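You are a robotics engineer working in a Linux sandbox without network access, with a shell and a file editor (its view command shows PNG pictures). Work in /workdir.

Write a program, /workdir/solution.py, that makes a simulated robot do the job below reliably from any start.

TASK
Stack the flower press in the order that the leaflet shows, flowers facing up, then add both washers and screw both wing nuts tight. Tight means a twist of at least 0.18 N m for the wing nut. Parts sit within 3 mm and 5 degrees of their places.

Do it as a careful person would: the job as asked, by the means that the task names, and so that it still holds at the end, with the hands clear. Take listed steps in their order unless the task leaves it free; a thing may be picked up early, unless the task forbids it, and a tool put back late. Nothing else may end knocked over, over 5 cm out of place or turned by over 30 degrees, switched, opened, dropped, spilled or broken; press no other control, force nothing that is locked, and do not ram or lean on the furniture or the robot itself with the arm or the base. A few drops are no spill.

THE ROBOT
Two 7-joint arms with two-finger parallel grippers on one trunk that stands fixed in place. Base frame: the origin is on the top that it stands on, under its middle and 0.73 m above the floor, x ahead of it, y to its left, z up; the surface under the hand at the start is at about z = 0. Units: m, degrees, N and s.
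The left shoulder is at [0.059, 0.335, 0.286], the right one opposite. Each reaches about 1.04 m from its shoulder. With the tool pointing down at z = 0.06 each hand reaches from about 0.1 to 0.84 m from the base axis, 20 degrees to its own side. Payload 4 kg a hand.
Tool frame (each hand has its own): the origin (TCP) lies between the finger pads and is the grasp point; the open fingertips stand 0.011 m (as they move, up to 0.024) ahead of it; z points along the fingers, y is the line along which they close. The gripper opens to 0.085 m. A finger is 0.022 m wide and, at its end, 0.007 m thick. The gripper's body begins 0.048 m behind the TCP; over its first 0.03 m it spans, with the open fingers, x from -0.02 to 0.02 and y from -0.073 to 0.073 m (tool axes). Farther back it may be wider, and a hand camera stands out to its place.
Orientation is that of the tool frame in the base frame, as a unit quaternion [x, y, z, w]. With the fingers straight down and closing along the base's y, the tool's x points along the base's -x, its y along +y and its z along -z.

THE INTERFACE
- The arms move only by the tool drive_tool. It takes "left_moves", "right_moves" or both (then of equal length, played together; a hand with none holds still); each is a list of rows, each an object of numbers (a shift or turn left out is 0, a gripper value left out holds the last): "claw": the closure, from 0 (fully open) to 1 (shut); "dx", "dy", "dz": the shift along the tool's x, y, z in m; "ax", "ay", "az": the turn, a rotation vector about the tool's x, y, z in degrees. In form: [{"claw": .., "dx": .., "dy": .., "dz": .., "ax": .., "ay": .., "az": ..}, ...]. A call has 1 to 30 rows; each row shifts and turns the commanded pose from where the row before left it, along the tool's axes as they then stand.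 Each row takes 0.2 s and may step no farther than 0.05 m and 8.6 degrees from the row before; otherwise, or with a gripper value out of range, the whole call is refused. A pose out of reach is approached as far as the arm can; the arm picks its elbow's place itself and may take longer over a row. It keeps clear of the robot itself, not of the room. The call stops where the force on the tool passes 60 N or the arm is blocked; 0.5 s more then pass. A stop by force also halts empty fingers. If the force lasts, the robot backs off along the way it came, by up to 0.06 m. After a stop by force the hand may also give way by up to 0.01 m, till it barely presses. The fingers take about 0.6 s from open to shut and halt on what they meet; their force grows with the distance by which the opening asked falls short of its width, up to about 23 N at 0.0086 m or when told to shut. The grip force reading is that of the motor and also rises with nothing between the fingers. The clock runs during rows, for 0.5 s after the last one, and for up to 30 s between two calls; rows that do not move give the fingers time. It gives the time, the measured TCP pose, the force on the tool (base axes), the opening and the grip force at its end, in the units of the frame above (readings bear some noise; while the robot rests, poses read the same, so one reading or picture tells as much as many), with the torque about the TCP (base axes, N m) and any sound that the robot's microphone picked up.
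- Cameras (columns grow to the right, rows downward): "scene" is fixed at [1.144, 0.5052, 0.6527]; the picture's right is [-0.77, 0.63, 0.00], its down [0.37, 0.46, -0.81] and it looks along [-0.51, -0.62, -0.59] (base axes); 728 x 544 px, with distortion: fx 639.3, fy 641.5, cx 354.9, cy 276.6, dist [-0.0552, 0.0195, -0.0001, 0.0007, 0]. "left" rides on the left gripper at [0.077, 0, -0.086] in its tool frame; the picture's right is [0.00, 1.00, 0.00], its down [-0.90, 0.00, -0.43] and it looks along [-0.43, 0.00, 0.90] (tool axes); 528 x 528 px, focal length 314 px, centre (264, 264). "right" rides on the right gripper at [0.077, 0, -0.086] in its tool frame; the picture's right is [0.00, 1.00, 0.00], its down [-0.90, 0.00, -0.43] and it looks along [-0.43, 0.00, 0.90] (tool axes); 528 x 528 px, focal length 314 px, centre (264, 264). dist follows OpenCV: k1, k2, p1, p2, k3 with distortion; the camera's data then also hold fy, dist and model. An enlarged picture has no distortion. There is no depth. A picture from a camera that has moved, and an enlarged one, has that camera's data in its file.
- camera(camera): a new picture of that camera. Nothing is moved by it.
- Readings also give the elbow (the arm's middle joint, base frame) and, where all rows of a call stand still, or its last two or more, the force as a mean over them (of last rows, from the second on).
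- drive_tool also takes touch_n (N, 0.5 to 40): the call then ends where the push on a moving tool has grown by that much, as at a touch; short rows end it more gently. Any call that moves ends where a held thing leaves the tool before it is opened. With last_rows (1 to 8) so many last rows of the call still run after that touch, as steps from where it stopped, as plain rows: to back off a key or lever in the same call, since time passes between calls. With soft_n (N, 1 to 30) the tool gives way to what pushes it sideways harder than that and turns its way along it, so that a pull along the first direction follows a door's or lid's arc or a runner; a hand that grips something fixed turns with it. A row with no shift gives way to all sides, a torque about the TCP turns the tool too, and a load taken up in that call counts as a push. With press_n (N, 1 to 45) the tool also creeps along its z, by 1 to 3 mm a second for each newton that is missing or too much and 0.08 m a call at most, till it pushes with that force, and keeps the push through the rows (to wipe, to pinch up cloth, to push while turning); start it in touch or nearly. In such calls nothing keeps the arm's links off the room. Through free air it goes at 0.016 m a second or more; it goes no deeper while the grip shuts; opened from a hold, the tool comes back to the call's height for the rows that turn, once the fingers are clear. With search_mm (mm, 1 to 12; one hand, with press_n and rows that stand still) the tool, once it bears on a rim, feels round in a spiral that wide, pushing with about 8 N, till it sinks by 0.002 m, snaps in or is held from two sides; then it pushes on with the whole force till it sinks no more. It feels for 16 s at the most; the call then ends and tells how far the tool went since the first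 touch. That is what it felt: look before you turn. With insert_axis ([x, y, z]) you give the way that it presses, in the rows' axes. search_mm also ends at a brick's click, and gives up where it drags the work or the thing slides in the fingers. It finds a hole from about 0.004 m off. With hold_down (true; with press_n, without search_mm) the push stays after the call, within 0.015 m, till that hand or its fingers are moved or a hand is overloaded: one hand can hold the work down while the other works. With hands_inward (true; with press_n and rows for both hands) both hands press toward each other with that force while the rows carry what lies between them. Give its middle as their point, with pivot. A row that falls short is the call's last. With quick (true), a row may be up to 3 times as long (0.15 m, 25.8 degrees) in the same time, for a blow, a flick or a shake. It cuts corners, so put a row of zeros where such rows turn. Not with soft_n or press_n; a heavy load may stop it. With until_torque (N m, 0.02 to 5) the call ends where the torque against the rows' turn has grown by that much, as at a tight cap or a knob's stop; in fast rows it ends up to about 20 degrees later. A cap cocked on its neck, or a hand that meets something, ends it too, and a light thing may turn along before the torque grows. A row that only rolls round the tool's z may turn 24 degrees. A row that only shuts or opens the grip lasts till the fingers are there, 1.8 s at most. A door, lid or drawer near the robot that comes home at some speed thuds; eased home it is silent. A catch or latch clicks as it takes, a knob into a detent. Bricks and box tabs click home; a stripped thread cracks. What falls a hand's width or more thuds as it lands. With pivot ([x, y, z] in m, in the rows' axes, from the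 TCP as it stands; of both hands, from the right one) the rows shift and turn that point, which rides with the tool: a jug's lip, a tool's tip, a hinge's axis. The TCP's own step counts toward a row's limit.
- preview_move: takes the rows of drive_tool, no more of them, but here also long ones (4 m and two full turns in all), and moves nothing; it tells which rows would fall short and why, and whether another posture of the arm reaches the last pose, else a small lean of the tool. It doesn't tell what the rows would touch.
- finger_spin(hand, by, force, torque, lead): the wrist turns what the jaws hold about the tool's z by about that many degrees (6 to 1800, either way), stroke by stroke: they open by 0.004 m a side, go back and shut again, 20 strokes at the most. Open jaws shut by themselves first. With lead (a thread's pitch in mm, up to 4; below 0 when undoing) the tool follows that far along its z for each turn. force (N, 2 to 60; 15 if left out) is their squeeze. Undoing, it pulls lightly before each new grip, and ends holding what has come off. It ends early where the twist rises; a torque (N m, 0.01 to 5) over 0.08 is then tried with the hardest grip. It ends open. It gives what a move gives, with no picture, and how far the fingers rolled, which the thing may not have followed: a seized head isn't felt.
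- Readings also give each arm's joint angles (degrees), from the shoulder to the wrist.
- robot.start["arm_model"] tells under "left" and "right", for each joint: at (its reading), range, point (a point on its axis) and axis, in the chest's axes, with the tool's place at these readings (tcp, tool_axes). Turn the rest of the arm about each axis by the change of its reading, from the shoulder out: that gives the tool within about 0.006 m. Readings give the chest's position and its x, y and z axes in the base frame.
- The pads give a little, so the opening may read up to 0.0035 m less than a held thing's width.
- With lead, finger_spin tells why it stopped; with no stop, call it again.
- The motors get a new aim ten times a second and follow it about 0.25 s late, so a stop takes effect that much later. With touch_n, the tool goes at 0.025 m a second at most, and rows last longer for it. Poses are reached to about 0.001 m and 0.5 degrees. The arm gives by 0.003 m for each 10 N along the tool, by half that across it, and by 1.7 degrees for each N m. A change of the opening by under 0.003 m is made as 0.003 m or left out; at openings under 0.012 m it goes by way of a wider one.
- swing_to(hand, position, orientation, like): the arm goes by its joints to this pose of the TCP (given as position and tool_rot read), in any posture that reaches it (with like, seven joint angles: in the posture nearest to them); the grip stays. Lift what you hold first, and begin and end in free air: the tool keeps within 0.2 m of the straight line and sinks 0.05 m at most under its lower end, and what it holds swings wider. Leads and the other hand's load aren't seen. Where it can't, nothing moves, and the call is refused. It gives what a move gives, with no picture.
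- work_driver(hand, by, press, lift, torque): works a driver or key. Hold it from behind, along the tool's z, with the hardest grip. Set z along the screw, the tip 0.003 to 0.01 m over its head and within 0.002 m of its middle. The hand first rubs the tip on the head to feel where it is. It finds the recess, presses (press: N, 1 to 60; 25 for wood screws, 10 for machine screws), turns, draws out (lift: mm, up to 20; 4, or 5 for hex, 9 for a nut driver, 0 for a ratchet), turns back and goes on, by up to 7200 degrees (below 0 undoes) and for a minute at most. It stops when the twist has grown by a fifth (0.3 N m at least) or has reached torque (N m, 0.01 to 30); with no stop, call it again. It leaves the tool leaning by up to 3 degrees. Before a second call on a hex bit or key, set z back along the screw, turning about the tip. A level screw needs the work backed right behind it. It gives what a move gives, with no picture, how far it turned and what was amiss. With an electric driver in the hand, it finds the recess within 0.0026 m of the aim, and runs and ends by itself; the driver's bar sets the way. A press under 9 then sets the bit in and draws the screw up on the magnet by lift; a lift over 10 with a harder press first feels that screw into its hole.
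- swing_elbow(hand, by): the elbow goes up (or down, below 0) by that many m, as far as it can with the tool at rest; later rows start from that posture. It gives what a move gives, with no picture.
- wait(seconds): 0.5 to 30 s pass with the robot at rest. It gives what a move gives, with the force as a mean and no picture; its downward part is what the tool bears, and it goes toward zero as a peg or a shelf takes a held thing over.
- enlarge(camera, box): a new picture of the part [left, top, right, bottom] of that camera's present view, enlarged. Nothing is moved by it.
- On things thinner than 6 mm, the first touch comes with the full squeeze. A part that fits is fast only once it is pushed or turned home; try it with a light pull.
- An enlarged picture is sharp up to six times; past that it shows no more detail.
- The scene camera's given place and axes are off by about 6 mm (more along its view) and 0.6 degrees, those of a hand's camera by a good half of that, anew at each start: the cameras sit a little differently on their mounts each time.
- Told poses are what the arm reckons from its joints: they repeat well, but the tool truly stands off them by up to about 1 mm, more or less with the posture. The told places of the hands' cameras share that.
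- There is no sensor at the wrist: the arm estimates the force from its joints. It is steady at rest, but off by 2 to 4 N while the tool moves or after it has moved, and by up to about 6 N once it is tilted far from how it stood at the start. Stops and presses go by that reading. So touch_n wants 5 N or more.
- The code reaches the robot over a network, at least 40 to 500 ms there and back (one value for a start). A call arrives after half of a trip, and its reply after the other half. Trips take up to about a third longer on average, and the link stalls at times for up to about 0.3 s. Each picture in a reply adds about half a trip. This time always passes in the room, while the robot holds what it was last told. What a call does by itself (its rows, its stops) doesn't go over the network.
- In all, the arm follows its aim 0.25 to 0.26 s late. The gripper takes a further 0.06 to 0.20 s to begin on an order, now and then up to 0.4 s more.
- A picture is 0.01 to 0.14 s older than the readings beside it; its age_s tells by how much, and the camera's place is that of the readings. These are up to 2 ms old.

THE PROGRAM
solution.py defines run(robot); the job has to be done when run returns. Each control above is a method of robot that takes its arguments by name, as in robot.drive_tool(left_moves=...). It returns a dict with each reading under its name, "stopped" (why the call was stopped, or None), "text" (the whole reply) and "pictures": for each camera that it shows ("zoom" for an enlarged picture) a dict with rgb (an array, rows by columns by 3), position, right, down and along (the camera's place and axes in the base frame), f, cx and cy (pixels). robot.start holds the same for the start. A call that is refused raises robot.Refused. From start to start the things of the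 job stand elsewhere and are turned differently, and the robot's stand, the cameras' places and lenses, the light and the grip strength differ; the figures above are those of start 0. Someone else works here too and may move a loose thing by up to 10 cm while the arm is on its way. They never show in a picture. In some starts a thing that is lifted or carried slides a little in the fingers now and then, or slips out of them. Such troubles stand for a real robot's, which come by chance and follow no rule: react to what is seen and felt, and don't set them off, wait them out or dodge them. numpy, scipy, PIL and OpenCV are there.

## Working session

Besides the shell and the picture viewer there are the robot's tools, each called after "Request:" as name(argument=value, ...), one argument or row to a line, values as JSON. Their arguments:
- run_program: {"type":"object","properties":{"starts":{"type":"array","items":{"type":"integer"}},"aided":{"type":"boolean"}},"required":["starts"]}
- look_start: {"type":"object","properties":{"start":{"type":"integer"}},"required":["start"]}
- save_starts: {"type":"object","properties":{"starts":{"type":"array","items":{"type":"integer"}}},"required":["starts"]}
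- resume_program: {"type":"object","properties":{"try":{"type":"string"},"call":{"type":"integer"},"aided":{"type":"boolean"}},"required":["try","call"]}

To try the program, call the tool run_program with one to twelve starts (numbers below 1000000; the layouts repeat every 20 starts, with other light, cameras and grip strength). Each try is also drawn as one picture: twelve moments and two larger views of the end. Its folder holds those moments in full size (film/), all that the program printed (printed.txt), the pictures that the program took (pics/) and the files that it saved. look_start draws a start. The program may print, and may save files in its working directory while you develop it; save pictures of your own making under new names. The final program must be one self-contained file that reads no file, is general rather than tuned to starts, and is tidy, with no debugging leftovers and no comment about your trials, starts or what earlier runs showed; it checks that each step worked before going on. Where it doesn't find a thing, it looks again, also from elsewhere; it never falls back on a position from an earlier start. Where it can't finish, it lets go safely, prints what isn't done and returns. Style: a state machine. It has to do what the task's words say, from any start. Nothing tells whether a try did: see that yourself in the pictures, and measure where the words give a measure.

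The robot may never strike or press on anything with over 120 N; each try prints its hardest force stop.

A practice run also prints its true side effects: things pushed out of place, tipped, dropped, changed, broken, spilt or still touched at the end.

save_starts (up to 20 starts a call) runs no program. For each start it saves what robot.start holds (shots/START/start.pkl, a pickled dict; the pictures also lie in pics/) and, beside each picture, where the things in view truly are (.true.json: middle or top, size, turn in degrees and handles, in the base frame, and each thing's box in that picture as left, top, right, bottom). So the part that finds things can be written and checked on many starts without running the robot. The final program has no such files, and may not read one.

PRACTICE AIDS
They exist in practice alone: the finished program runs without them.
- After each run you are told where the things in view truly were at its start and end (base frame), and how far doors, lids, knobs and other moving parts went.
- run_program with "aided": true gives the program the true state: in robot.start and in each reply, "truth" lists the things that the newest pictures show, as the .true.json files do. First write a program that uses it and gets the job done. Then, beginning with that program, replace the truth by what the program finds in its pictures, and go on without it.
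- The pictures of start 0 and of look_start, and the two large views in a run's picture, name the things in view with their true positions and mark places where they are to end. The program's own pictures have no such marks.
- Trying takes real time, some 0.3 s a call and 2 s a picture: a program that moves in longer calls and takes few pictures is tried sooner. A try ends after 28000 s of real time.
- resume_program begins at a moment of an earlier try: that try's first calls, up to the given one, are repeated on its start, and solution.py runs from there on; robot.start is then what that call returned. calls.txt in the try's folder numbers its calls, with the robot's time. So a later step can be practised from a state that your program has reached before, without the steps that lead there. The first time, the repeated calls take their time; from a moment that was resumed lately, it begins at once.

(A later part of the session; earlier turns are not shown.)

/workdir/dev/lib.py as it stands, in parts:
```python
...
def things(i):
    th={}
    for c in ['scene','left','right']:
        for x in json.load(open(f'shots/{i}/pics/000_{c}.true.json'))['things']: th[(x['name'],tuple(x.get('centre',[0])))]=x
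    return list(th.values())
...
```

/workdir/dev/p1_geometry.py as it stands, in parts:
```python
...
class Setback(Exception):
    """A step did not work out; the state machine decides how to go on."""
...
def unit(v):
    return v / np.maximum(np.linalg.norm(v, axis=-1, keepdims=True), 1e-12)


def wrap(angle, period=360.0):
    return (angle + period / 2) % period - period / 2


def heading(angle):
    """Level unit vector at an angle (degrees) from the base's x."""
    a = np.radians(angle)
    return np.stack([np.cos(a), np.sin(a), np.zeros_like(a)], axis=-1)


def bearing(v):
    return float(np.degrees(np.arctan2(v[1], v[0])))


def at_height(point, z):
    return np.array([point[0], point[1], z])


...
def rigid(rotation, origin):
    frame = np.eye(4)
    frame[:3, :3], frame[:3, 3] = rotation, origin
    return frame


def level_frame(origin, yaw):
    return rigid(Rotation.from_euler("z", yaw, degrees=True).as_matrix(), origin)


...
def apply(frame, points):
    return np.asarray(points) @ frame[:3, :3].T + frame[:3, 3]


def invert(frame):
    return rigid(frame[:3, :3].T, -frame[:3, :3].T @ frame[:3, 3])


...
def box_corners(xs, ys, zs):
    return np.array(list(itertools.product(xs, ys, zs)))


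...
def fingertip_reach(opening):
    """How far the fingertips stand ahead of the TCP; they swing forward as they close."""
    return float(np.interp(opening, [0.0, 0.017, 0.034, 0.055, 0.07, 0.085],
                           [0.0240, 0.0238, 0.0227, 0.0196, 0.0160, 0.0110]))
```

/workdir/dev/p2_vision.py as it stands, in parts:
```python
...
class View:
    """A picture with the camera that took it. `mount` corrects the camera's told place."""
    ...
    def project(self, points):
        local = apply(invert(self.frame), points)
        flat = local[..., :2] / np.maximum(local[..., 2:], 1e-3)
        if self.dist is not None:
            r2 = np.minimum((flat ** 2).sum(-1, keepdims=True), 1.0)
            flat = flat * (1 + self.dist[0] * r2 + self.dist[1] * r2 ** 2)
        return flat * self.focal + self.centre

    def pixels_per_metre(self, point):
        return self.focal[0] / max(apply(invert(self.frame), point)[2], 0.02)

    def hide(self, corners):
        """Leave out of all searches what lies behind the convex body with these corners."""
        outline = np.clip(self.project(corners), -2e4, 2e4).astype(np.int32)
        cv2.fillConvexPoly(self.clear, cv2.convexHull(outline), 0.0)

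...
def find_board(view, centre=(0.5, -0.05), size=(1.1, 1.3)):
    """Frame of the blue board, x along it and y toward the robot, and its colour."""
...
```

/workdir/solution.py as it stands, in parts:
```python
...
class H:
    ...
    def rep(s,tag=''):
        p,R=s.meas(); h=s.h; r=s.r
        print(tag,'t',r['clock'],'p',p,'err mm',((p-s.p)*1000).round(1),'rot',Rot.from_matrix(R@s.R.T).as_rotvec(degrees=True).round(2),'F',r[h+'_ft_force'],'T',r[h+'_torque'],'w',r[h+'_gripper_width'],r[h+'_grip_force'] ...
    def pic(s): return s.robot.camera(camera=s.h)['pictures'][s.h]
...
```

```bash
cd /workdir; cat > dev/p4_arm.py <<'E'
# ---------------------------------------------------------------- the arms
#
# A pose is (x, y, z, azimuth, lean). The fingers always close along a level line. The
# azimuth is the side on which the hand's camera stands; a positive lean tips the fingers
# toward that side, which brings the camera on top.

CARRY_Z = 0.112
HIGH_Z = 0.35
FULL_OPENING = 0.085
ARM_REACH = 0.716
JOINT_MARGIN = np.array([10, 10, 10, 6, 10, 6, 14])
ELBOW_SWIVEL = 15.0
# Spheres (x, y, z, radius) in the tool frame that cover the hand, its camera and the wrist.
HAND_SPHERES = np.array([
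    (0, 0.045, -0.035, 0.020), (0, -0.045, -0.035, 0.020), (0, 0.052, -0.065, 0.022), (0, -0.052, -0.065, 0.022),
    (0, 0, -0.105, 0.043), (0, 0, -0.15, 0.045), (0, 0, -0.2, 0.045), (0, 0, -0.25, 0.046), (0, 0, -0.31, 0.052),
    (-0.04, 0, -0.092, 0.026), (0.08, 0, -0.095, 0.026), (0.06, 0.028, -0.14, 0.03), (0.06, -0.028, -0.14, 0.03)])


def tool_axes(azimuth, lean):
    side, a = heading(np.asarray(azimuth, float)), np.radians(np.asarray(lean, float))[..., None]
    x, z = side * np.cos(a) + UP * np.sin(a), side * np.sin(a) - UP * np.cos(a)
    return np.stack([x, np.cross(z, x), z], axis=-1)


def tool_frame(pose):
    return rigid(tool_axes(pose[3], pose[4]), pose[:3])


def pose_of(frame):
    azimuth = bearing(np.cross(UP, frame[:3, 1]))
    return np.array([*frame[:3, 3], azimuth, np.degrees(np.arctan2(frame[:3, 2] @ heading(azimuth), -frame[2, 2]))])


def pose_with(point_in_tool, place, azimuth, lean=0.0):
    """The pose that brings a point of the tool frame to a place."""
    return np.array([*(place - tool_axes(azimuth, lean) @ point_in_tool), azimuth, lean])


def moved(pose, shift):
    return pose + np.array([*shift, 0.0, 0.0])


def raised(pose, z):
    return moved(pose, UP * (z - pose[2]))


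def between(waypoints, stride=0.04, turn=7.0):
    """Poses at even steps along straight lines through the waypoints."""
    poses = [waypoints[0]]
    for a, b in zip(waypoints, waypoints[1:]):
        count = np.ceil(max(np.linalg.norm((b - a)[:3]) / stride, np.linalg.norm((b - a)[3:]) / turn, 1))
        poses += list(np.linspace(a, b, int(count) + 1)[1:])
    return np.array(poses)


class Room:
    """What the arms have to keep clear of."""

    def __init__(self):
        self.board = self.leaflet = self.press = None

    def clearance(self, centres, radii):
        """Least distance between the spheres (along the last axis) and the things around."""
        floor = np.full(centres.shape[:-1], RAIL_Z + 0.004)
        if self.board is not None:
            along = np.abs(apply(invert(self.board), centres)[..., 0])
            floor = np.where(along > BOARD_SIZE[0] / 2 + 0.01, 0.12, floor)
        room = centres[..., 2] - floor
        if self.leaflet is not None:
            x, y, z = np.moveaxis(apply(invert(self.leaflet), centres), -1, 0)
            face = z * np.cos(LEAFLET_SLOPE) - y * np.sin(LEAFLET_SLOPE)
            limits = [face, z - LEAFLET_HEIGHT, np.abs(x) - LEAFLET_WIDTH / 2, y - 0.2]
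            room = np.minimum(room, np.max(limits, axis=0))
        if self.press is not None:
            local = apply(invert(self.press), centres)
            to_bolt = np.hypot(np.abs(local[..., 0]) - HOLE_X, local[..., 1]) - BOLT_RADIUS
            room = np.minimum(room, np.hypot(np.maximum(to_bolt, 0), np.maximum(centres[..., 2] - BOLT_TOP_Z, 0)))
        return (room - radii).min(-1)


class Arm:
    """One arm with its gripper and camera."""

    def __init__(self, robot, side, room):
        self.robot, self.side, self.room = robot, side, room
        self.reading = robot.start
        self.outward = 1.0 if side == "left" else -1.0
        model, chest = robot.start["arm_model"][side], np.array(robot.start["chest position"])
        self.shoulder, elbow, wrist = np.array(model["point"])[[1, 3, 5]] + chest
        tcp, axes = model["tcp"] + chest, np.array(model["tool_axes"]).T
        self.lengths = np.linalg.norm([elbow - self.shoulder, wrist - elbow, tcp - wrist], axis=1)
        self.limits = np.array(model["range"], float)
        angles, chain = self._twists(elbow, wrist, axes)
        self.senses = np.sign((chain * model["axis"]).sum(-1))
        self.zeros = model["at"] - self.senses * angles
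        self.aim = self.frame
        self.camera_in_tool = invert(rigid(axes, self.frame[:3, 3])) @ View(robot.start["pictures"][side]).told
        self.mount = None
        self.parked = False

    # -- readings

    def read(self, name):
        return self.reading[f"{self.side}_{name}"]

    @property
    def frame(self):
        return rigid(Rotation.from_quat(self.read("tool_rot")).as_matrix(), self.read("position"))

    @property
    def pose(self):
        return pose_of(self.frame)

    @property
    def opening(self):
        return self.read("gripper_width")

    # -- reach

    def _twists(self, elbow, wrist, axes):
        """The turn about each of the seven joint axes, and these axes."""
        upper, fore, hand = unit(elbow - self.shoulder), unit(wrist - elbow), axes[..., 2]
        up = np.broadcast_to(UP, upper.shape)
        chain = np.stack([np.broadcast_to(heading(0.0), upper.shape), up, unit(np.cross(up, upper)), upper,
                          unit(np.cross(upper, fore)), fore, unit(np.cross(fore, hand)), hand, axes[..., 0]], axis=-2)
        before, axis, after = chain[..., :-2, :], chain[..., 1:-1, :], chain[..., 2:, :]
        return np.degrees(np.arctan2((np.cross(before, after) * axis).sum(-1), (before * after).sum(-1))), axis

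    def posture(self, poses, swivel=ELBOW_SWIVEL):
        """Joint angles, elbow and wrist for poses, with the elbow swung outward by `swivel`."""
        axes = tool_axes(poses[..., 3], poses[..., 4])
        wrist = poses[..., :3] - self.lengths[2] * axes[..., 2]
        span = np.linalg.norm(wrist - self.shoulder, axis=-1, keepdims=True)
        line = (wrist - self.shoulder) / span
        ahead = (self.lengths[0] ** 2 - self.lengths[1] ** 2 + span ** 2) / (2 * span)
        top = unit(UP - line[..., 2:] * line)
        sideways = top * np.cos(np.radians(swivel)) + self.outward * np.cross(top, line) * np.sin(np.radians(swivel))
        elbow = self.shoulder + ahead * line + np.sqrt(np.maximum(self.lengths[0] ** 2 - ahead ** 2, 1e-6)) * sideways
        return wrap(self.zeros + self.senses * self._twists(elbow, wrist, axes)[0]), elbow, wrist

    def ease(self, poses):
        """How comfortably the arm takes each pose: below 0 it cannot, from 1 on it has room to spare."""
        poses = np.atleast_2d(poses)
        joints, elbow, wrist = self.posture(poses)
        slack = np.minimum(joints - self.limits[:, 0], self.limits[:, 1] - joints) - JOINT_MARGIN
        hand = poses[:, None, :3] + np.einsum("nij,kj->nki", tool_axes(poses[:, 3], poses[:, 4]), HAND_SPHERES[:, :3])
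        links = [a + t * (b - a) for a, b in ((self.shoulder, elbow), (elbow, wrist)) for t in np.linspace(0.25, 1, 6)]
        return np.min([slack.min(-1) / 20, (np.abs(joints[:, 5]) - 18) / 20,
                       (ARM_REACH - np.linalg.norm(wrist - self.shoulder, axis=-1)) / 0.03,
                       (self.room.clearance(hand, HAND_SPHERES[:, 3]) - 0.003) / 0.015,
                       (self.room.clearance(np.stack(links, 1), 0.05) - 0.005) / 0.02], axis=0)

    def route(self, start, goal):
        """Waypoints from one raised pose to another that keep within the joints' ranges and clear of things."""
        least = min(0.0, *self.ease([start, goal])) - 0.15
        turn = wrap(goal[3] - start[3])
        for azimuth in start[3] + np.array([turn, turn - np.copysign(360, turn)]):
            end = np.array([*goal[:3], azimuth, goal[4]])
            ways = [[]]
            for z, share_of_way, share_of_turn in itertools.product((0.2, HIGH_Z), (0.5, 0.2, 0.8, 0, 1), (0.5, 0, 1)):
                via = raised(start + share_of_way * (end - start), z)
                via[3:] = start[3] + share_of_turn * (azimuth - start[3]), 0.0
                inward = at_height(self.shoulder - via[:3], 0.0)
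                via = moved(via, unit(inward) * max(np.linalg.norm(inward) - (0.66 if z < HIGH_Z else 0.57), 0))
                ways += [[via], [via, raised(end, max(z, end[2]))], [raised(start, max(z, start[2])), via]]
            for way in ways:
                if self.ease(between([start, *way, end])).min() >= least:
                    return [*way, end]
        raise Setback(f"no clear way for the {self.side} arm")

    # -- motion

    def _play(self, rows, **options):
        """Run rows; True if they all ran."""
        for first in range(0, len(rows), 30):
            self.reading = self.robot.drive_tool(**{f"{self.side}_moves": rows[first:first + 30]}, **options)
            if self.reading["stopped"]:
                self.aim = self.frame
                return False
        return True

    def _rows(self, waypoints, stride):
        start = pose_of(self.aim)
        start[3] = waypoints[0][3] + wrap(start[3] - waypoints[0][3])
        rows = []
        for pose in between([start, *waypoints], stride)[1:]:
            frame = tool_frame(pose)
            step = invert(self.aim) @ frame
            numbers = [*step[:3, 3], *Rotation.from_matrix(step[:3, :3]).as_rotvec(degrees=True)]
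            rows.append({key: float(n) for key, n in zip(("dx", "dy", "dz", "ax", "ay", "az"), numbers)})
            self.aim = frame
        return rows

    def move(self, pose, stride=0.04, **options):
        """Go straight to a pose nearby; True unless a touch ended the move."""
        self.parked = False
        done = self._play(self._rows([pose], stride), **options)
        if np.linalg.norm(self.frame[:3, 3] - self.aim[:3, 3]) > 0.012:
            self.aim = self.frame
            raise Setback(f"the {self.side} arm fell short")
        return done

    def travel(self, goal):
        """Go to a raised pose by a clear way."""
        start = pose_of(self.aim)
        if start[2] < CARRY_Z - 0.004:
            start = raised(start, CARRY_Z)
            self.move(start)
        self.parked = False
        self._play(self._rows([start, *self.route(start, goal)], 0.045)[1:])
        miss = invert(tool_frame(goal)) @ self.frame
        if np.linalg.norm(miss[:3, 3]) > 0.006 or Rotation.from_matrix(miss[:3, :3]).magnitude() > 0.04:
            self.aim = self.frame
            raise Setback(f"the {self.side} arm fell short")

    def park(self):
        if not self.parked:
            spot = at_height(self.shoulder + 0.34 * heading(42 * self.outward), HIGH_Z)
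            poses = np.array([(*spot, azimuth, 0.0) for azimuth in range(0, 360, 10)])
            twist = self.posture(poses)[0][:, 6] - np.clip(self.read("joint angles")[6], -100, 100)
            self.travel(poses[np.abs(twist).argmin()])
            self.parked = True

    def open_to(self, opening):
        self._play([{"claw": float(np.clip(1 - opening / FULL_OPENING, 0, 1))}])

    # -- the camera

    def _view(self, picture):
        view = View(picture, self.mount)
        view.tool = view.told @ invert(self.camera_in_tool)
        inner, tip = self.opening / 2, fingertip_reach(self.opening)
        bodies = [box_corners((-0.022, 0.022), (-0.05, 0.05), (-0.07, -0.046))]
        for side in (1, -1):
            bodies.append(box_corners((-0.013, 0.013), side * np.array([inner - 0.0015, inner + 0.012]), (-0.02, tip + 0.002)))
            bodies.append(np.vstack([box_corners((-0.02, 0.02), side * np.array([inner - 0.002, inner + 0.028]), [tip - 0.03]),
                                     box_corners((-0.02, 0.02), side * np.array([min(inner, 0.015), 0.08]), [-0.06])]))
        for corners in bodies:
            view.hide(apply(view.tool, corners))
        return view

    def look(self):
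        return self._view(self.robot.camera(camera=self.side)["pictures"][self.side])

    def look_closely(self, view, points, margin):
        """An enlarged picture of the part of the present view around these points."""
        box = box_around(view, points, margin)
        return self._view(self.robot.enlarge(camera=self.side, box=box)["pictures"]["zoom"])


def box_around(view, points, margin):
    points = np.atleast_2d(points)
    pixels = view.project(points)
    low, high = pixels.min(0), pixels.max(0)
    half = (high - low) / 2 + margin * view.pixels_per_metre(points.mean(0))
    half = np.clip((half / view.size).max(), 1 / 12, 0.5) * view.size
    centre = np.clip((low + high) / 2, half, view.size - half)
    return [int(round(n)) for n in (*(centre - half), *(centre + half))]


E
cat > dev/dbg.py <<'E'
# dev only
import pickle,time
np.set_printoptions(precision=4,suppress=True,linewidth=200)
def swivel(a):
    fr=a.frame; w=fr[:3,3]-a.lengths[2]*fr[:3,2]; line=unit(w-a.shoulder); top=unit(UP-line[2]*line); e=np.array(a.read('elbow'))-a.shoulder
    return np.degrees(np.arctan2(e@(a.outward*np.cross(top,line)),e@top))
def rep(a,tag=''):
    p=a.pose; q=np.array(a.read('joint angles')); sw=swivel(a)
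    print(tag,a.side[0],'t',a.reading['clock'],'p',p[:3],p[3:].round(1),'err',((a.frame-a.aim)[:3,3]*1000).round(1),'F',a.read('ft_force'),'T',a.read('torque'),'w',a.opening,a.read('grip_force'),'sw %.0f'%sw,'q',q.round(),(a.reading['stopped'] or '')[:90],flush=True)
E
cat > dev/e3.py <<'E'
def run(robot):
    room=Room(); arms=[Arm(robot,s,room) for s in ('left','right')]
    T={t['name']:t for t in robot.start['truth']}
    keep={'truth':robot.start['truth'],'views':[]}
    def save(tag,v): 
        v=pickle.loads(pickle.dumps(v.__dict__)); v['rgb']=None; keep['views'].append((tag,v))
    for a in arms: a.move(raised(a.pose,HIGH_Z)); rep(a,'up')
    for a in arms:
        a.park(); rep(a,'park'); print('  model',a.posture(a.pose,swivel(a))[0].round())
        a.reading=robot.swing_elbow(hand=a.side,by=0.2); rep(a,'elbow')
    sv=View(robot.camera(camera='scene')['pictures']['scene']); room.board=b=find_board(sv)
    for s in (1,-1): robot.enlarge(camera='scene',box=box_around(sv,apply(b,box_corners((-s*0.09,s*0.39),(-0.17,0.17),[0])),0.01))
    r=robot.enlarge(camera='scene',box=box_around(sv,apply(b,np.vstack([box_corners((-0.33,0.3),[0.17],[0]),box_corners((-0.33,0.3),[0.33],[0.27])])),0.01))
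    keep['truth2']=r['truth']
    room.leaflet=b@level_frame((-0.02,0.17,-BOARD_Z),0)
    c=np.array(T['press base']['centre']); yaw=T['press base']['yaw']; room.press=level_frame(c,yaw)
    for a in arms:
        n=0
        for k in range(4):
            for lean in (0,15,-15,25,-25):
                p=np.array([c[0],c[1],0.125,yaw+90*k+20,lean])
                if a.ease(p)[0]>0: break
            else: continue
            try: a.travel(p)
            except Setback as e: print(e); rep(a,'FAIL'); continue
            rep(a,'cal'); print('  model',a.posture(a.pose,swivel(a))[0].round()); v=a.look()
            print('  tool',(v.tool[:3,3]-a.frame[:3,3])*1000,pose_of(v.tool)[3:])
            for s in (1,-1): a.look_closely(v,at_height(c+s*HOLE_X*heading(yaw),BOLT_TOP_Z),0.012)
        for u in (0.27,0.1):
            P=np.array([[*apply(b,[u*a.outward,0,0])[:2],z,az,0] for az in range(0,360,30) for z in (0.2,)]); e=a.ease(P)
            if e.max()>0:
                try: a.travel(P[e.argmax()]); a.look(); rep(a,'survey')
                except Setback as e: print(e)
        a.park(); rep(a,'park')
    pickle.dump(keep,open('keep.pkl','wb'))
E
cat > build.sh <<'E'
#!/bin/sh
cd /workdir; cat dev/p[0-9]*.py "$@" > solution.py; python3 -m py_compile solution.py
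E
chmod +x build.sh; ./build.sh dev/dbg.py dev/e3.py
```

```text
(no output)
```

Request:
run_program(
  starts=[0,1],
  aided=true,
)

```text
start 0: the program ran to its end; ended at 82 s after 48 calls; force stops 0; side effects: none; picture: runs/006_start0/film.png
truly, at the start (base frame, m): press base middle [0.627, -0.17, 0.041], turned -98.0 degrees; cardboard spacer middle [0.752, -0.42, 0.017], turned 88.0 degrees; fern blotter middle [0.667, 0.12, 0.016], turned 91.0 degrees; cardboard spacer middle [0.582, 0.12, 0.017], turned 89.0 degrees; poppy blotter middle [0.667, -0.42, 0.016], turned 88.0 degrees; cardboard spacer middle [0.582, -0.42, 0.017], turned 91.0 degrees; marigold blotter middle [0.497, 0.12, 0.016], turned 89.0 degrees; cardboard spacer middle [0.752, 0.12, 0.017], turned 88.0 degrees; lavender blotter middle [0.497, -0.42, 0.016], turned 91.0 degrees; cardboard spacer middle [0.752, -0.15, 0.017], turned 89.0 degrees; press lid middle [0.497, -0.15, 0.021], turned 90.0 degrees; washer middle [0.685, -0.285, 0.016], turned 90.0 degrees; washer middle [0.685, -0.015, 0.016], turned 90.0 degrees; wing nut middle [0.555, -0.177, 0.015], turned -103.0 degrees; wing nut middle [0.596, -0.05, 0.015], turned 139.0 degrees; flower press leaflet middle [0.342, -0.125, 0.133], turned 89.0 degrees
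truly, at the end (base frame, m): press base middle [0.627, -0.17, 0.041], turned -98.0 degrees; cardboard spacer middle [0.752, -0.42, 0.017], turned 88.0 degrees; fern blotter middle [0.667, 0.12, 0.016], turned 91.0 degrees; cardboard spacer middle [0.582, 0.12, 0.017], turned 89.0 degrees; poppy blotter middle [0.667, -0.42, 0.016], turned 88.0 degrees; cardboard spacer middle [0.582, -0.42, 0.017], turned 91.0 degrees; marigold blotter middle [0.497, 0.12, 0.016], turned 89.0 degrees; cardboard spacer middle [0.752, 0.12, 0.017], turned 88.0 degrees; lavender blotter middle [0.497, -0.42, 0.016], turned 91.0 degrees; cardboard spacer middle [0.752, -0.15, 0.017], turned 89.0 degrees; press lid middle [0.497, -0.15, 0.021], turned 90.0 degrees; washer middle [0.685, -0.285, 0.016], turned 90.0 degrees; washer middle [0.685, -0.015, 0.016], turned 90.0 degrees; wing nut middle [0.555, -0.177, 0.015], turned -103.0 degrees; wing nut middle [0.596, -0.05, 0.015], turned 139.0 degrees; yellow t-shirt middle [0.419, -0.647, 0.033], its own corners (two of the hem, then the upper outer ends) [[0.372, -0.631, 0.001], [0.437, -0.635, 0.001], [0.504, -0.63, 0.001], [0.355, -0.686, 0.001]], the middle of its top edge [0.463, -0.644, 0.04], 18% lying open
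65.   10.   32.  -20.   72. -134.] 
  model [  40.   67.    9.   29.  -17.   73. -135.]
  tool [0.6981 0.2765 0.3413] [102.0601 -14.9493]
no clear way for the left arm
FAIL l t 31.8 p [ 0.6276 -0.1693  0.1245] [102.  -14.9] err [ 0.6  0.7 -0.5] F [0.8, 0.2, -0.8] T [-0.03, 0.15, 0.03] w 0.0851 0.1 sw -7 q [  40.   65.   10.   32.  -20.   72. -134.] 
survey l t 37.4 p [0.6053 0.1155 0.2002] [0.1 0.1] err [0.3 0.5 0.2] F [2.7, 0.8, -0.1] T [-0.1, 0.34, -0.02] w 0.0851 0.1 sw 5 q [ 19.  42.  -5.  64.   3.  74. -24.] 
survey l t 40.4 p [ 0.6064 -0.0532  0.2002] [0.1 0.1] err [1.4 1.8 0.2] F [2.2, -0.2, -1.2] T [0.15, 0.4, 0.06] w 0.0851 0.1 sw 5 q [ 34.  57.  -4.  34.   3.  89. -36.] 
park l t 45.8 p [0.3125 0.562  0.3511] [70.   0.1] err [ 0.6 -0.6  1.1] F [0.7, 0.4, 1.6] T [0.01, 0.09, 0.06] w 0.0851 0.0 sw -3 q [-18.   4.  27.  95.  -2.  82. -25.] 
cal r t 51.3 p [ 0.6266 -0.1693  0.1254] [-78.   -0.1] err [-0.4  0.7  0.4] F [-0.5, -1.5, -0.1] T [0.3, -0.07, 0.05] w 0.0851 0.0 sw 11 q [   9.   48.  -13.   69.   11.   64. -101.] 
  model [  10.   49.  -12.   67.   13.   65. -101.]
  tool [-0.053  -0.1426 -0.1431] [-78.0022  -0.1017]
cal r t 56.4 p [ 0.6267 -0.1694  0.1257] [11.9  0.1] err [-0.3  0.6  0.7] F [1.4, -0.3, 0.7] T [-0.14, 0.3, 0.1] w 0.0851 0.1 sw 29 q [ -1.  52. -36.  68.  30.  68. -23.] 
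  model [  0.  53. -35.  67.  31.  69. -23.]
  tool [-0.3244 -0.1842 -0.7599] [11.7578  0.1378]
cal r t 61.5 p [ 0.6266 -0.1702  0.1251] [101.9   0.1] err [-0.4 -0.2  0.1] F [-0.5, -1.2, -0.8] T [0.14, 0.02, 0.1] w 0.0851 0.0 sw 45 q [ -7.  58. -53.  68.  45.  74.  58.] 
  model [ -6.  58. -53.  67.  46.  75.  59.]
  tool [-0.1108 -0.1643  0.3228] [101.8761   0.2265]
cal r t 67.1 p [ 0.6268 -0.17    0.1257] [-168.1  -14.9] err [-0.2  0.   0.7] F [1.1, -0.9, -1.4] T [0.12, 0.15, 0.1] w 0.0851 0.1 sw 54 q [-18.  58. -68.  88.  67.  62. 129.] 
  model [-17.  58. -67.  87.  68.  63. 130.]
  tool [ 0.4376  0.2028 -0.3973] [-168.1075  -14.9127]
survey r t 75.2 p [ 0.6039 -0.4249  0.2   ] [-0.3 -0.1] err [-1.1  0.1  0. ] F [0.5, -2.5, -2.1] T [0.35, 0.13, 0.06] w 0.0851 0.1 sw 25 q [-28.  42. -35.  72.  23.  73.  -7.] 
survey r t 77.6 p [ 0.6044 -0.2548  0.2005] [-0.5 -0.1] err [-0.6  0.2  0.5] F [-0.9, -1.2, 0.4] T [0.25, -0.18, 0.0] w 0.0851 0.1 sw 25 q [-10.  42. -34.  72.  23.  73. -24.] 
park r t 81.3 p [ 0.3073 -0.561   0.3499] [-50.1  -0.1] err [-1.9  0.9 -0.1] F [-0.5, -0.3, -1.8] T [0.02, -0.04, 0.16] w 0.0851 0.1 sw 2 q [-59.   4. -17.  94.   1.  82.  -8.]

start 1: the program crashed; ended at 70 s after 42 calls; force stops 3, the hardest at 65 N; side effects: press board on the floor; press card on the floor; press fern on the floor; press card on the floor; press poppy on the floor; press card on the floor; picture: runs/006_start1/film.png
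truly, at the start (base frame, m): press base middle [0.548, 0.053, 0.041], turned 135.0 degrees; cardboard spacer middle [0.829, -0.048, 0.017], turned 133.0 degrees; fern blotter middle [0.387, 0.274, 0.016], turned 136.0 degrees; cardboard spacer middle [0.327, 0.214, 0.017], turned 134.0 degrees; poppy blotter middle [0.769, -0.108, 0.016], turned 133.0 degrees; cardboard spacer middle [0.709, -0.168, 0.017], turned 136.0 degrees; marigold blotter middle [0.267, 0.154, 0.016], turned 134.0 degrees; cardboard spacer middle [0.447, 0.334, 0.017], turned 133.0 degrees; lavender blotter middle [0.649, -0.228, 0.016], turned 136.0 degrees; cardboard spacer middle [0.638, 0.143, 0.017], turned 134.0 degrees; press lid middle [0.46, -0.015, 0.021], turned 134.0 degrees; washer middle [0.686, 0.0, 0.016], turned 135.0 degrees; washer middle [0.495, 0.191, 0.016], turned 135.0 degrees; wing nut middle [0.579, -0.119, 0.015], turned 120.0 degrees; wing nut middle [0.432, 0.098, 0.015], turned 96.0 degrees; flower press leaflet middle [0.314, -0.117, 0.133], turned 133.0 degrees
truly, at the end (base frame, m): press base middle [1.392, 0.215, -0.695], turned -131.0 degrees; fern blotter middle [0.852, 0.475, -0.724], turned 117.0 degrees; cardboard spacer middle [0.841, 0.52, -0.72], turned 117.0 degrees; marigold blotter middle [0.893, 0.552, -0.718], turned 103.0 degrees; cardboard spacer middle [0.922, 0.507, -0.723], turned 104.0 degrees; cardboard spacer middle [0.975, 0.197, -0.728], turned 111.0 degrees; press lid middle [1.073, 0.387, -0.719], turned 13.0 degrees; washer middle [0.91, 0.328, -0.729], turned -151.0 degrees; wing nut middle [1.41, 0.33, -0.721], turned -111.0 degrees
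 -70.] 
  model [ 52.  49.  44.  77. -33.  67. -70.]
  tool [ 0.3102  0.2495 -0.5036] [65.02    0.0833]
survey l t 44.8 p [0.356  0.2431 0.2005] [-0.3  0.3] err [0.2 0.5 0.5] F [1.0, -0.5, -0.1] T [0.29, 0.21, 0.03] w 0.0851 0.0 sw -6 q [ 49.   8.  38. 121.  -7.  52.  -7.] 
survey l t 46.8 p [0.4798 0.124  0.2005] [-0.1 -0.1] err [ 1.7 -0.5  0.5] F [0.4, -0.1, -1.5] T [-0.09, 0.18, -0.05] w 0.0851 0.0 sw -17 q [ 48.  29.  34.  92. -18.  64. -10.] 
park l t 50.4 p [0.3158 0.5626 0.3495] [40.2 -0.4] err [ 0.4  0.4 -0.5] F [1.0, -0.3, -1.3] T [0.11, 0.25, 0.0] w 0.0851 0.1 sw -10 q [14.  7. 64. 95. -6. 82. 11.] 
the right arm fell short
FAIL r t 53.7 p [ 0.4834 -0.1449  0.2571] [72.   3.4] err [0. 0. 0.] F [-0.6, -1.1, 0.6] T [0.08, -0.02, -0.01] w 0.0856 0.5 sw 4 q [15. 23. -9. 88.  0. 68. 49.] stopped in row 13 (right hand): the force on the tool passed its limit at 65 N (the readin
the right arm fell short
FAIL r t 56.2 p [ 0.5031 -0.0991  0.2561] [29.7  3.4] err [0. 0. 0.] F [-0.5, -2.2, -0.2] T [0.17, -0.23, -0.33] w 0.0851 0.2 sw 0 q [28. 26.  1. 83.  0. 68.  2.] stopped in row 9 (right hand): the force on the tool passed its limit at 65 N (the reading
the right arm fell short
FAIL r t 57.7 p [ 0.5177 -0.0588  0.2447] [18.7  2.1] err [0. 0. 0.] F [1.0, -3.5, -1.0] T [0.36, -0.09, -0.05] w 0.0851 0.4 sw -0 q [ 31.  31.   2.  76.  -2.  71. -10.] stopped in row 4 (right hand): the force on the tool passed its limit at 60 N (the reading
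cal r t 60.7 p [0.5479 0.0538 0.1266] [64.8  0.8] err [-0.1  0.8  1.6] F [0.2, -4.8, -1.3] T [0.49, -0.05, -0.06] w 0.0851 0.3 sw 8 q [34. 51. -8. 61.  6. 68. 23.] 
  model [34. 51. -8. 61.  7. 68. 23.]
  tool [ 0.1462  0.5403 -0.3762] [64.8047  0.8784]
survey r t 65.6 p [ 0.6213 -0.0135  0.1998] [-0.2 -0.3] err [-0.6  1.  -0.2] F [-2.1, -1.0, -0.3] T [0.07, -0.37, -0.17] w 0.0851 0.1 sw -3 q [ 31.  52.   6.  45.  -6.  83. -27.] 
Traceback (most recent call last):
  File "solution.py", line 710, in run
    a.park(); rep(a,'park')
    ~~~~~~^^
  File "solution.py", line 628, in park
    self.travel(poses[np.abs(twist).argmin()])
    ~~~~~~~~~~~^^^^^^^^^^^^^^^^^^^^^^^^^^^^^^^
  File "solution.py", line 621, in travel
    raise Setback(f"the {self.side} arm fell short")
<run_path>.Setback: the right arm fell short
```

```bash
cd /workdir; ls; ls dev runs; cat build.sh; wc -l dev/*.py; cat dev/p1_geometry.py
```

```text
__pycache__
build.sh
dev
mont.py
pics
runs
shots
solution.py
start0
summ.py
t.py
v
dev:
base.py
dbg.py
e1.py
e2.py
e3.py
geo.py
lib.py
p1_geometry.py
p2_vision.py
p4_arm.py

runs:
002_start0
003_start0
005_start0
006_start0
006_start1
#!/bin/sh
cd /workdir; cat dev/p[0-9]*.py "$@" > solution.py; python3 -m py_compile solution.py
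   39 dev/base.py
    9 dev/dbg.py
   25 dev/e1.py
   33 dev/e2.py
   35 dev/e3.py
   20 dev/geo.py
   19 dev/lib.py
  118 dev/p1_geometry.py
  288 dev/p2_vision.py
  261 dev/p4_arm.py
  847 total
"""Assemble a flower press with a two-armed robot.

The leaflet gives the order of the sheets. Each sheet, the lid and the washers are
threaded onto the two bolts of the base; each wing nut is stood up, set on its bolt
and turned until it is tight. The file holds, in this order: geometry, vision, the
arms, and the state machine that does the job.
"""
import itertools
from dataclasses import dataclass

import cv2
import numpy as np
from scipy.optimize import least_squares, linear_sum_assignment
from scipy.spatial.transform import Rotation

# Sizes of the kit (m).
PLATE_SIZE = (0.160, 0.055)
HOLE_X = 0.066
HOLE_RADIUS = 0.0038
FLOWERS = ("fern", "poppy", "marigold", "lavender")
THICKNESS = {"base": 0.012, "lid": 0.012, "spacer": 0.004, **dict.fromkeys(FLOWERS, 0.0025)}
BOARD_SIZE = (0.76, 0.33)
BOARD_Z = 0.008
RAIL_Z = 0.015
BOLT_TOP_Z = 0.074
BOLT_RADIUS = 0.003
BOLT_FLAT_RADIUS = 0.002
BOLT_CHAMFER = 0.0015
WASHER_RADIUS = 0.009
WASHER_BORE = 0.0033
WASHER_THICKNESS = 0.0016
HUB_RADIUS = 0.0067
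HUB_HEIGHT = 0.009
WING_OUTLINE = 0.001 * np.array([(6.7, 1.5), (9.2, 2.2), (16.5, 10.5), (16.9, 12.0), (16.2, 16.0),
                                 (14.9, 17.9), (13.0, 18.6), (9.7, 18.0), (8.6, 16.8), (5.2, 9.0)])
LEAFLET_WIDTH = 0.42
LEAFLET_HEIGHT = 0.265
LEAFLET_SLOPE = np.radians(62.0)

UP = np.array([0.0, 0.0, 1.0])


class Setback(Exception):
    """A step did not work out; the state machine decides how to go on."""


# ---------------------------------------------------------------- geometry

def unit(v):
    return v / np.maximum(np.linalg.norm(v, axis=-1, keepdims=True), 1e-12)


def wrap(angle, period=360.0):
    return (angle + period / 2) % period - period / 2


def heading(angle):
    """Level unit vector at an angle (degrees) from the base's x."""
    a = np.radians(angle)
    return np.stack([np.cos(a), np.sin(a), np.zeros_like(a)], axis=-1)


def bearing(v):
    return float(np.degrees(np.arctan2(v[1], v[0])))


def at_height(point, z):
    return np.array([point[0], point[1], z])


def gap(a, b):
    """Level distance between two points."""
    return float(np.hypot(a[0] - b[0], a[1] - b[1]))


def rigid(rotation, origin):
    frame = np.eye(4)
    frame[:3, :3], frame[:3, 3] = rotation, origin
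    return frame


def level_frame(origin, yaw):
    return rigid(Rotation.from_euler("z", yaw, degrees=True).as_matrix(), origin)


def nudge(step):
    """Frame for a small shift (m) and rotation vector (radians)."""
    return rigid(cv2.Rodrigues(np.array(step[3:6], float))[0], step[:3])


def apply(frame, points):
    return np.asarray(points) @ frame[:3, :3].T + frame[:3, 3]


def invert(frame):
    return rigid(frame[:3, :3].T, -frame[:3, :3].T @ frame[:3, 3])


def tilt_of(frame):
    return float(np.degrees(np.arccos(np.clip(frame[2, 2], -1, 1))))


def box_corners(xs, ys, zs):
    return np.array(list(itertools.product(xs, ys, zs)))


def ring(radius, count, z=0.0):
    """Points on a circle about the z axis, and their outward normals."""
    normals = heading(np.arange(count) * 360.0 / count)
    return normals * radius + z * UP, normals


def fingertip_reach(opening):
    """How far the fingertips stand ahead of the TCP; they swing forward as they close."""
    return float(np.interp(opening, [0.0, 0.017, 0.034, 0.055, 0.07, 0.085],
                           [0.0240, 0.0238, 0.0227, 0.0196, 0.0160, 0.0110]))
```

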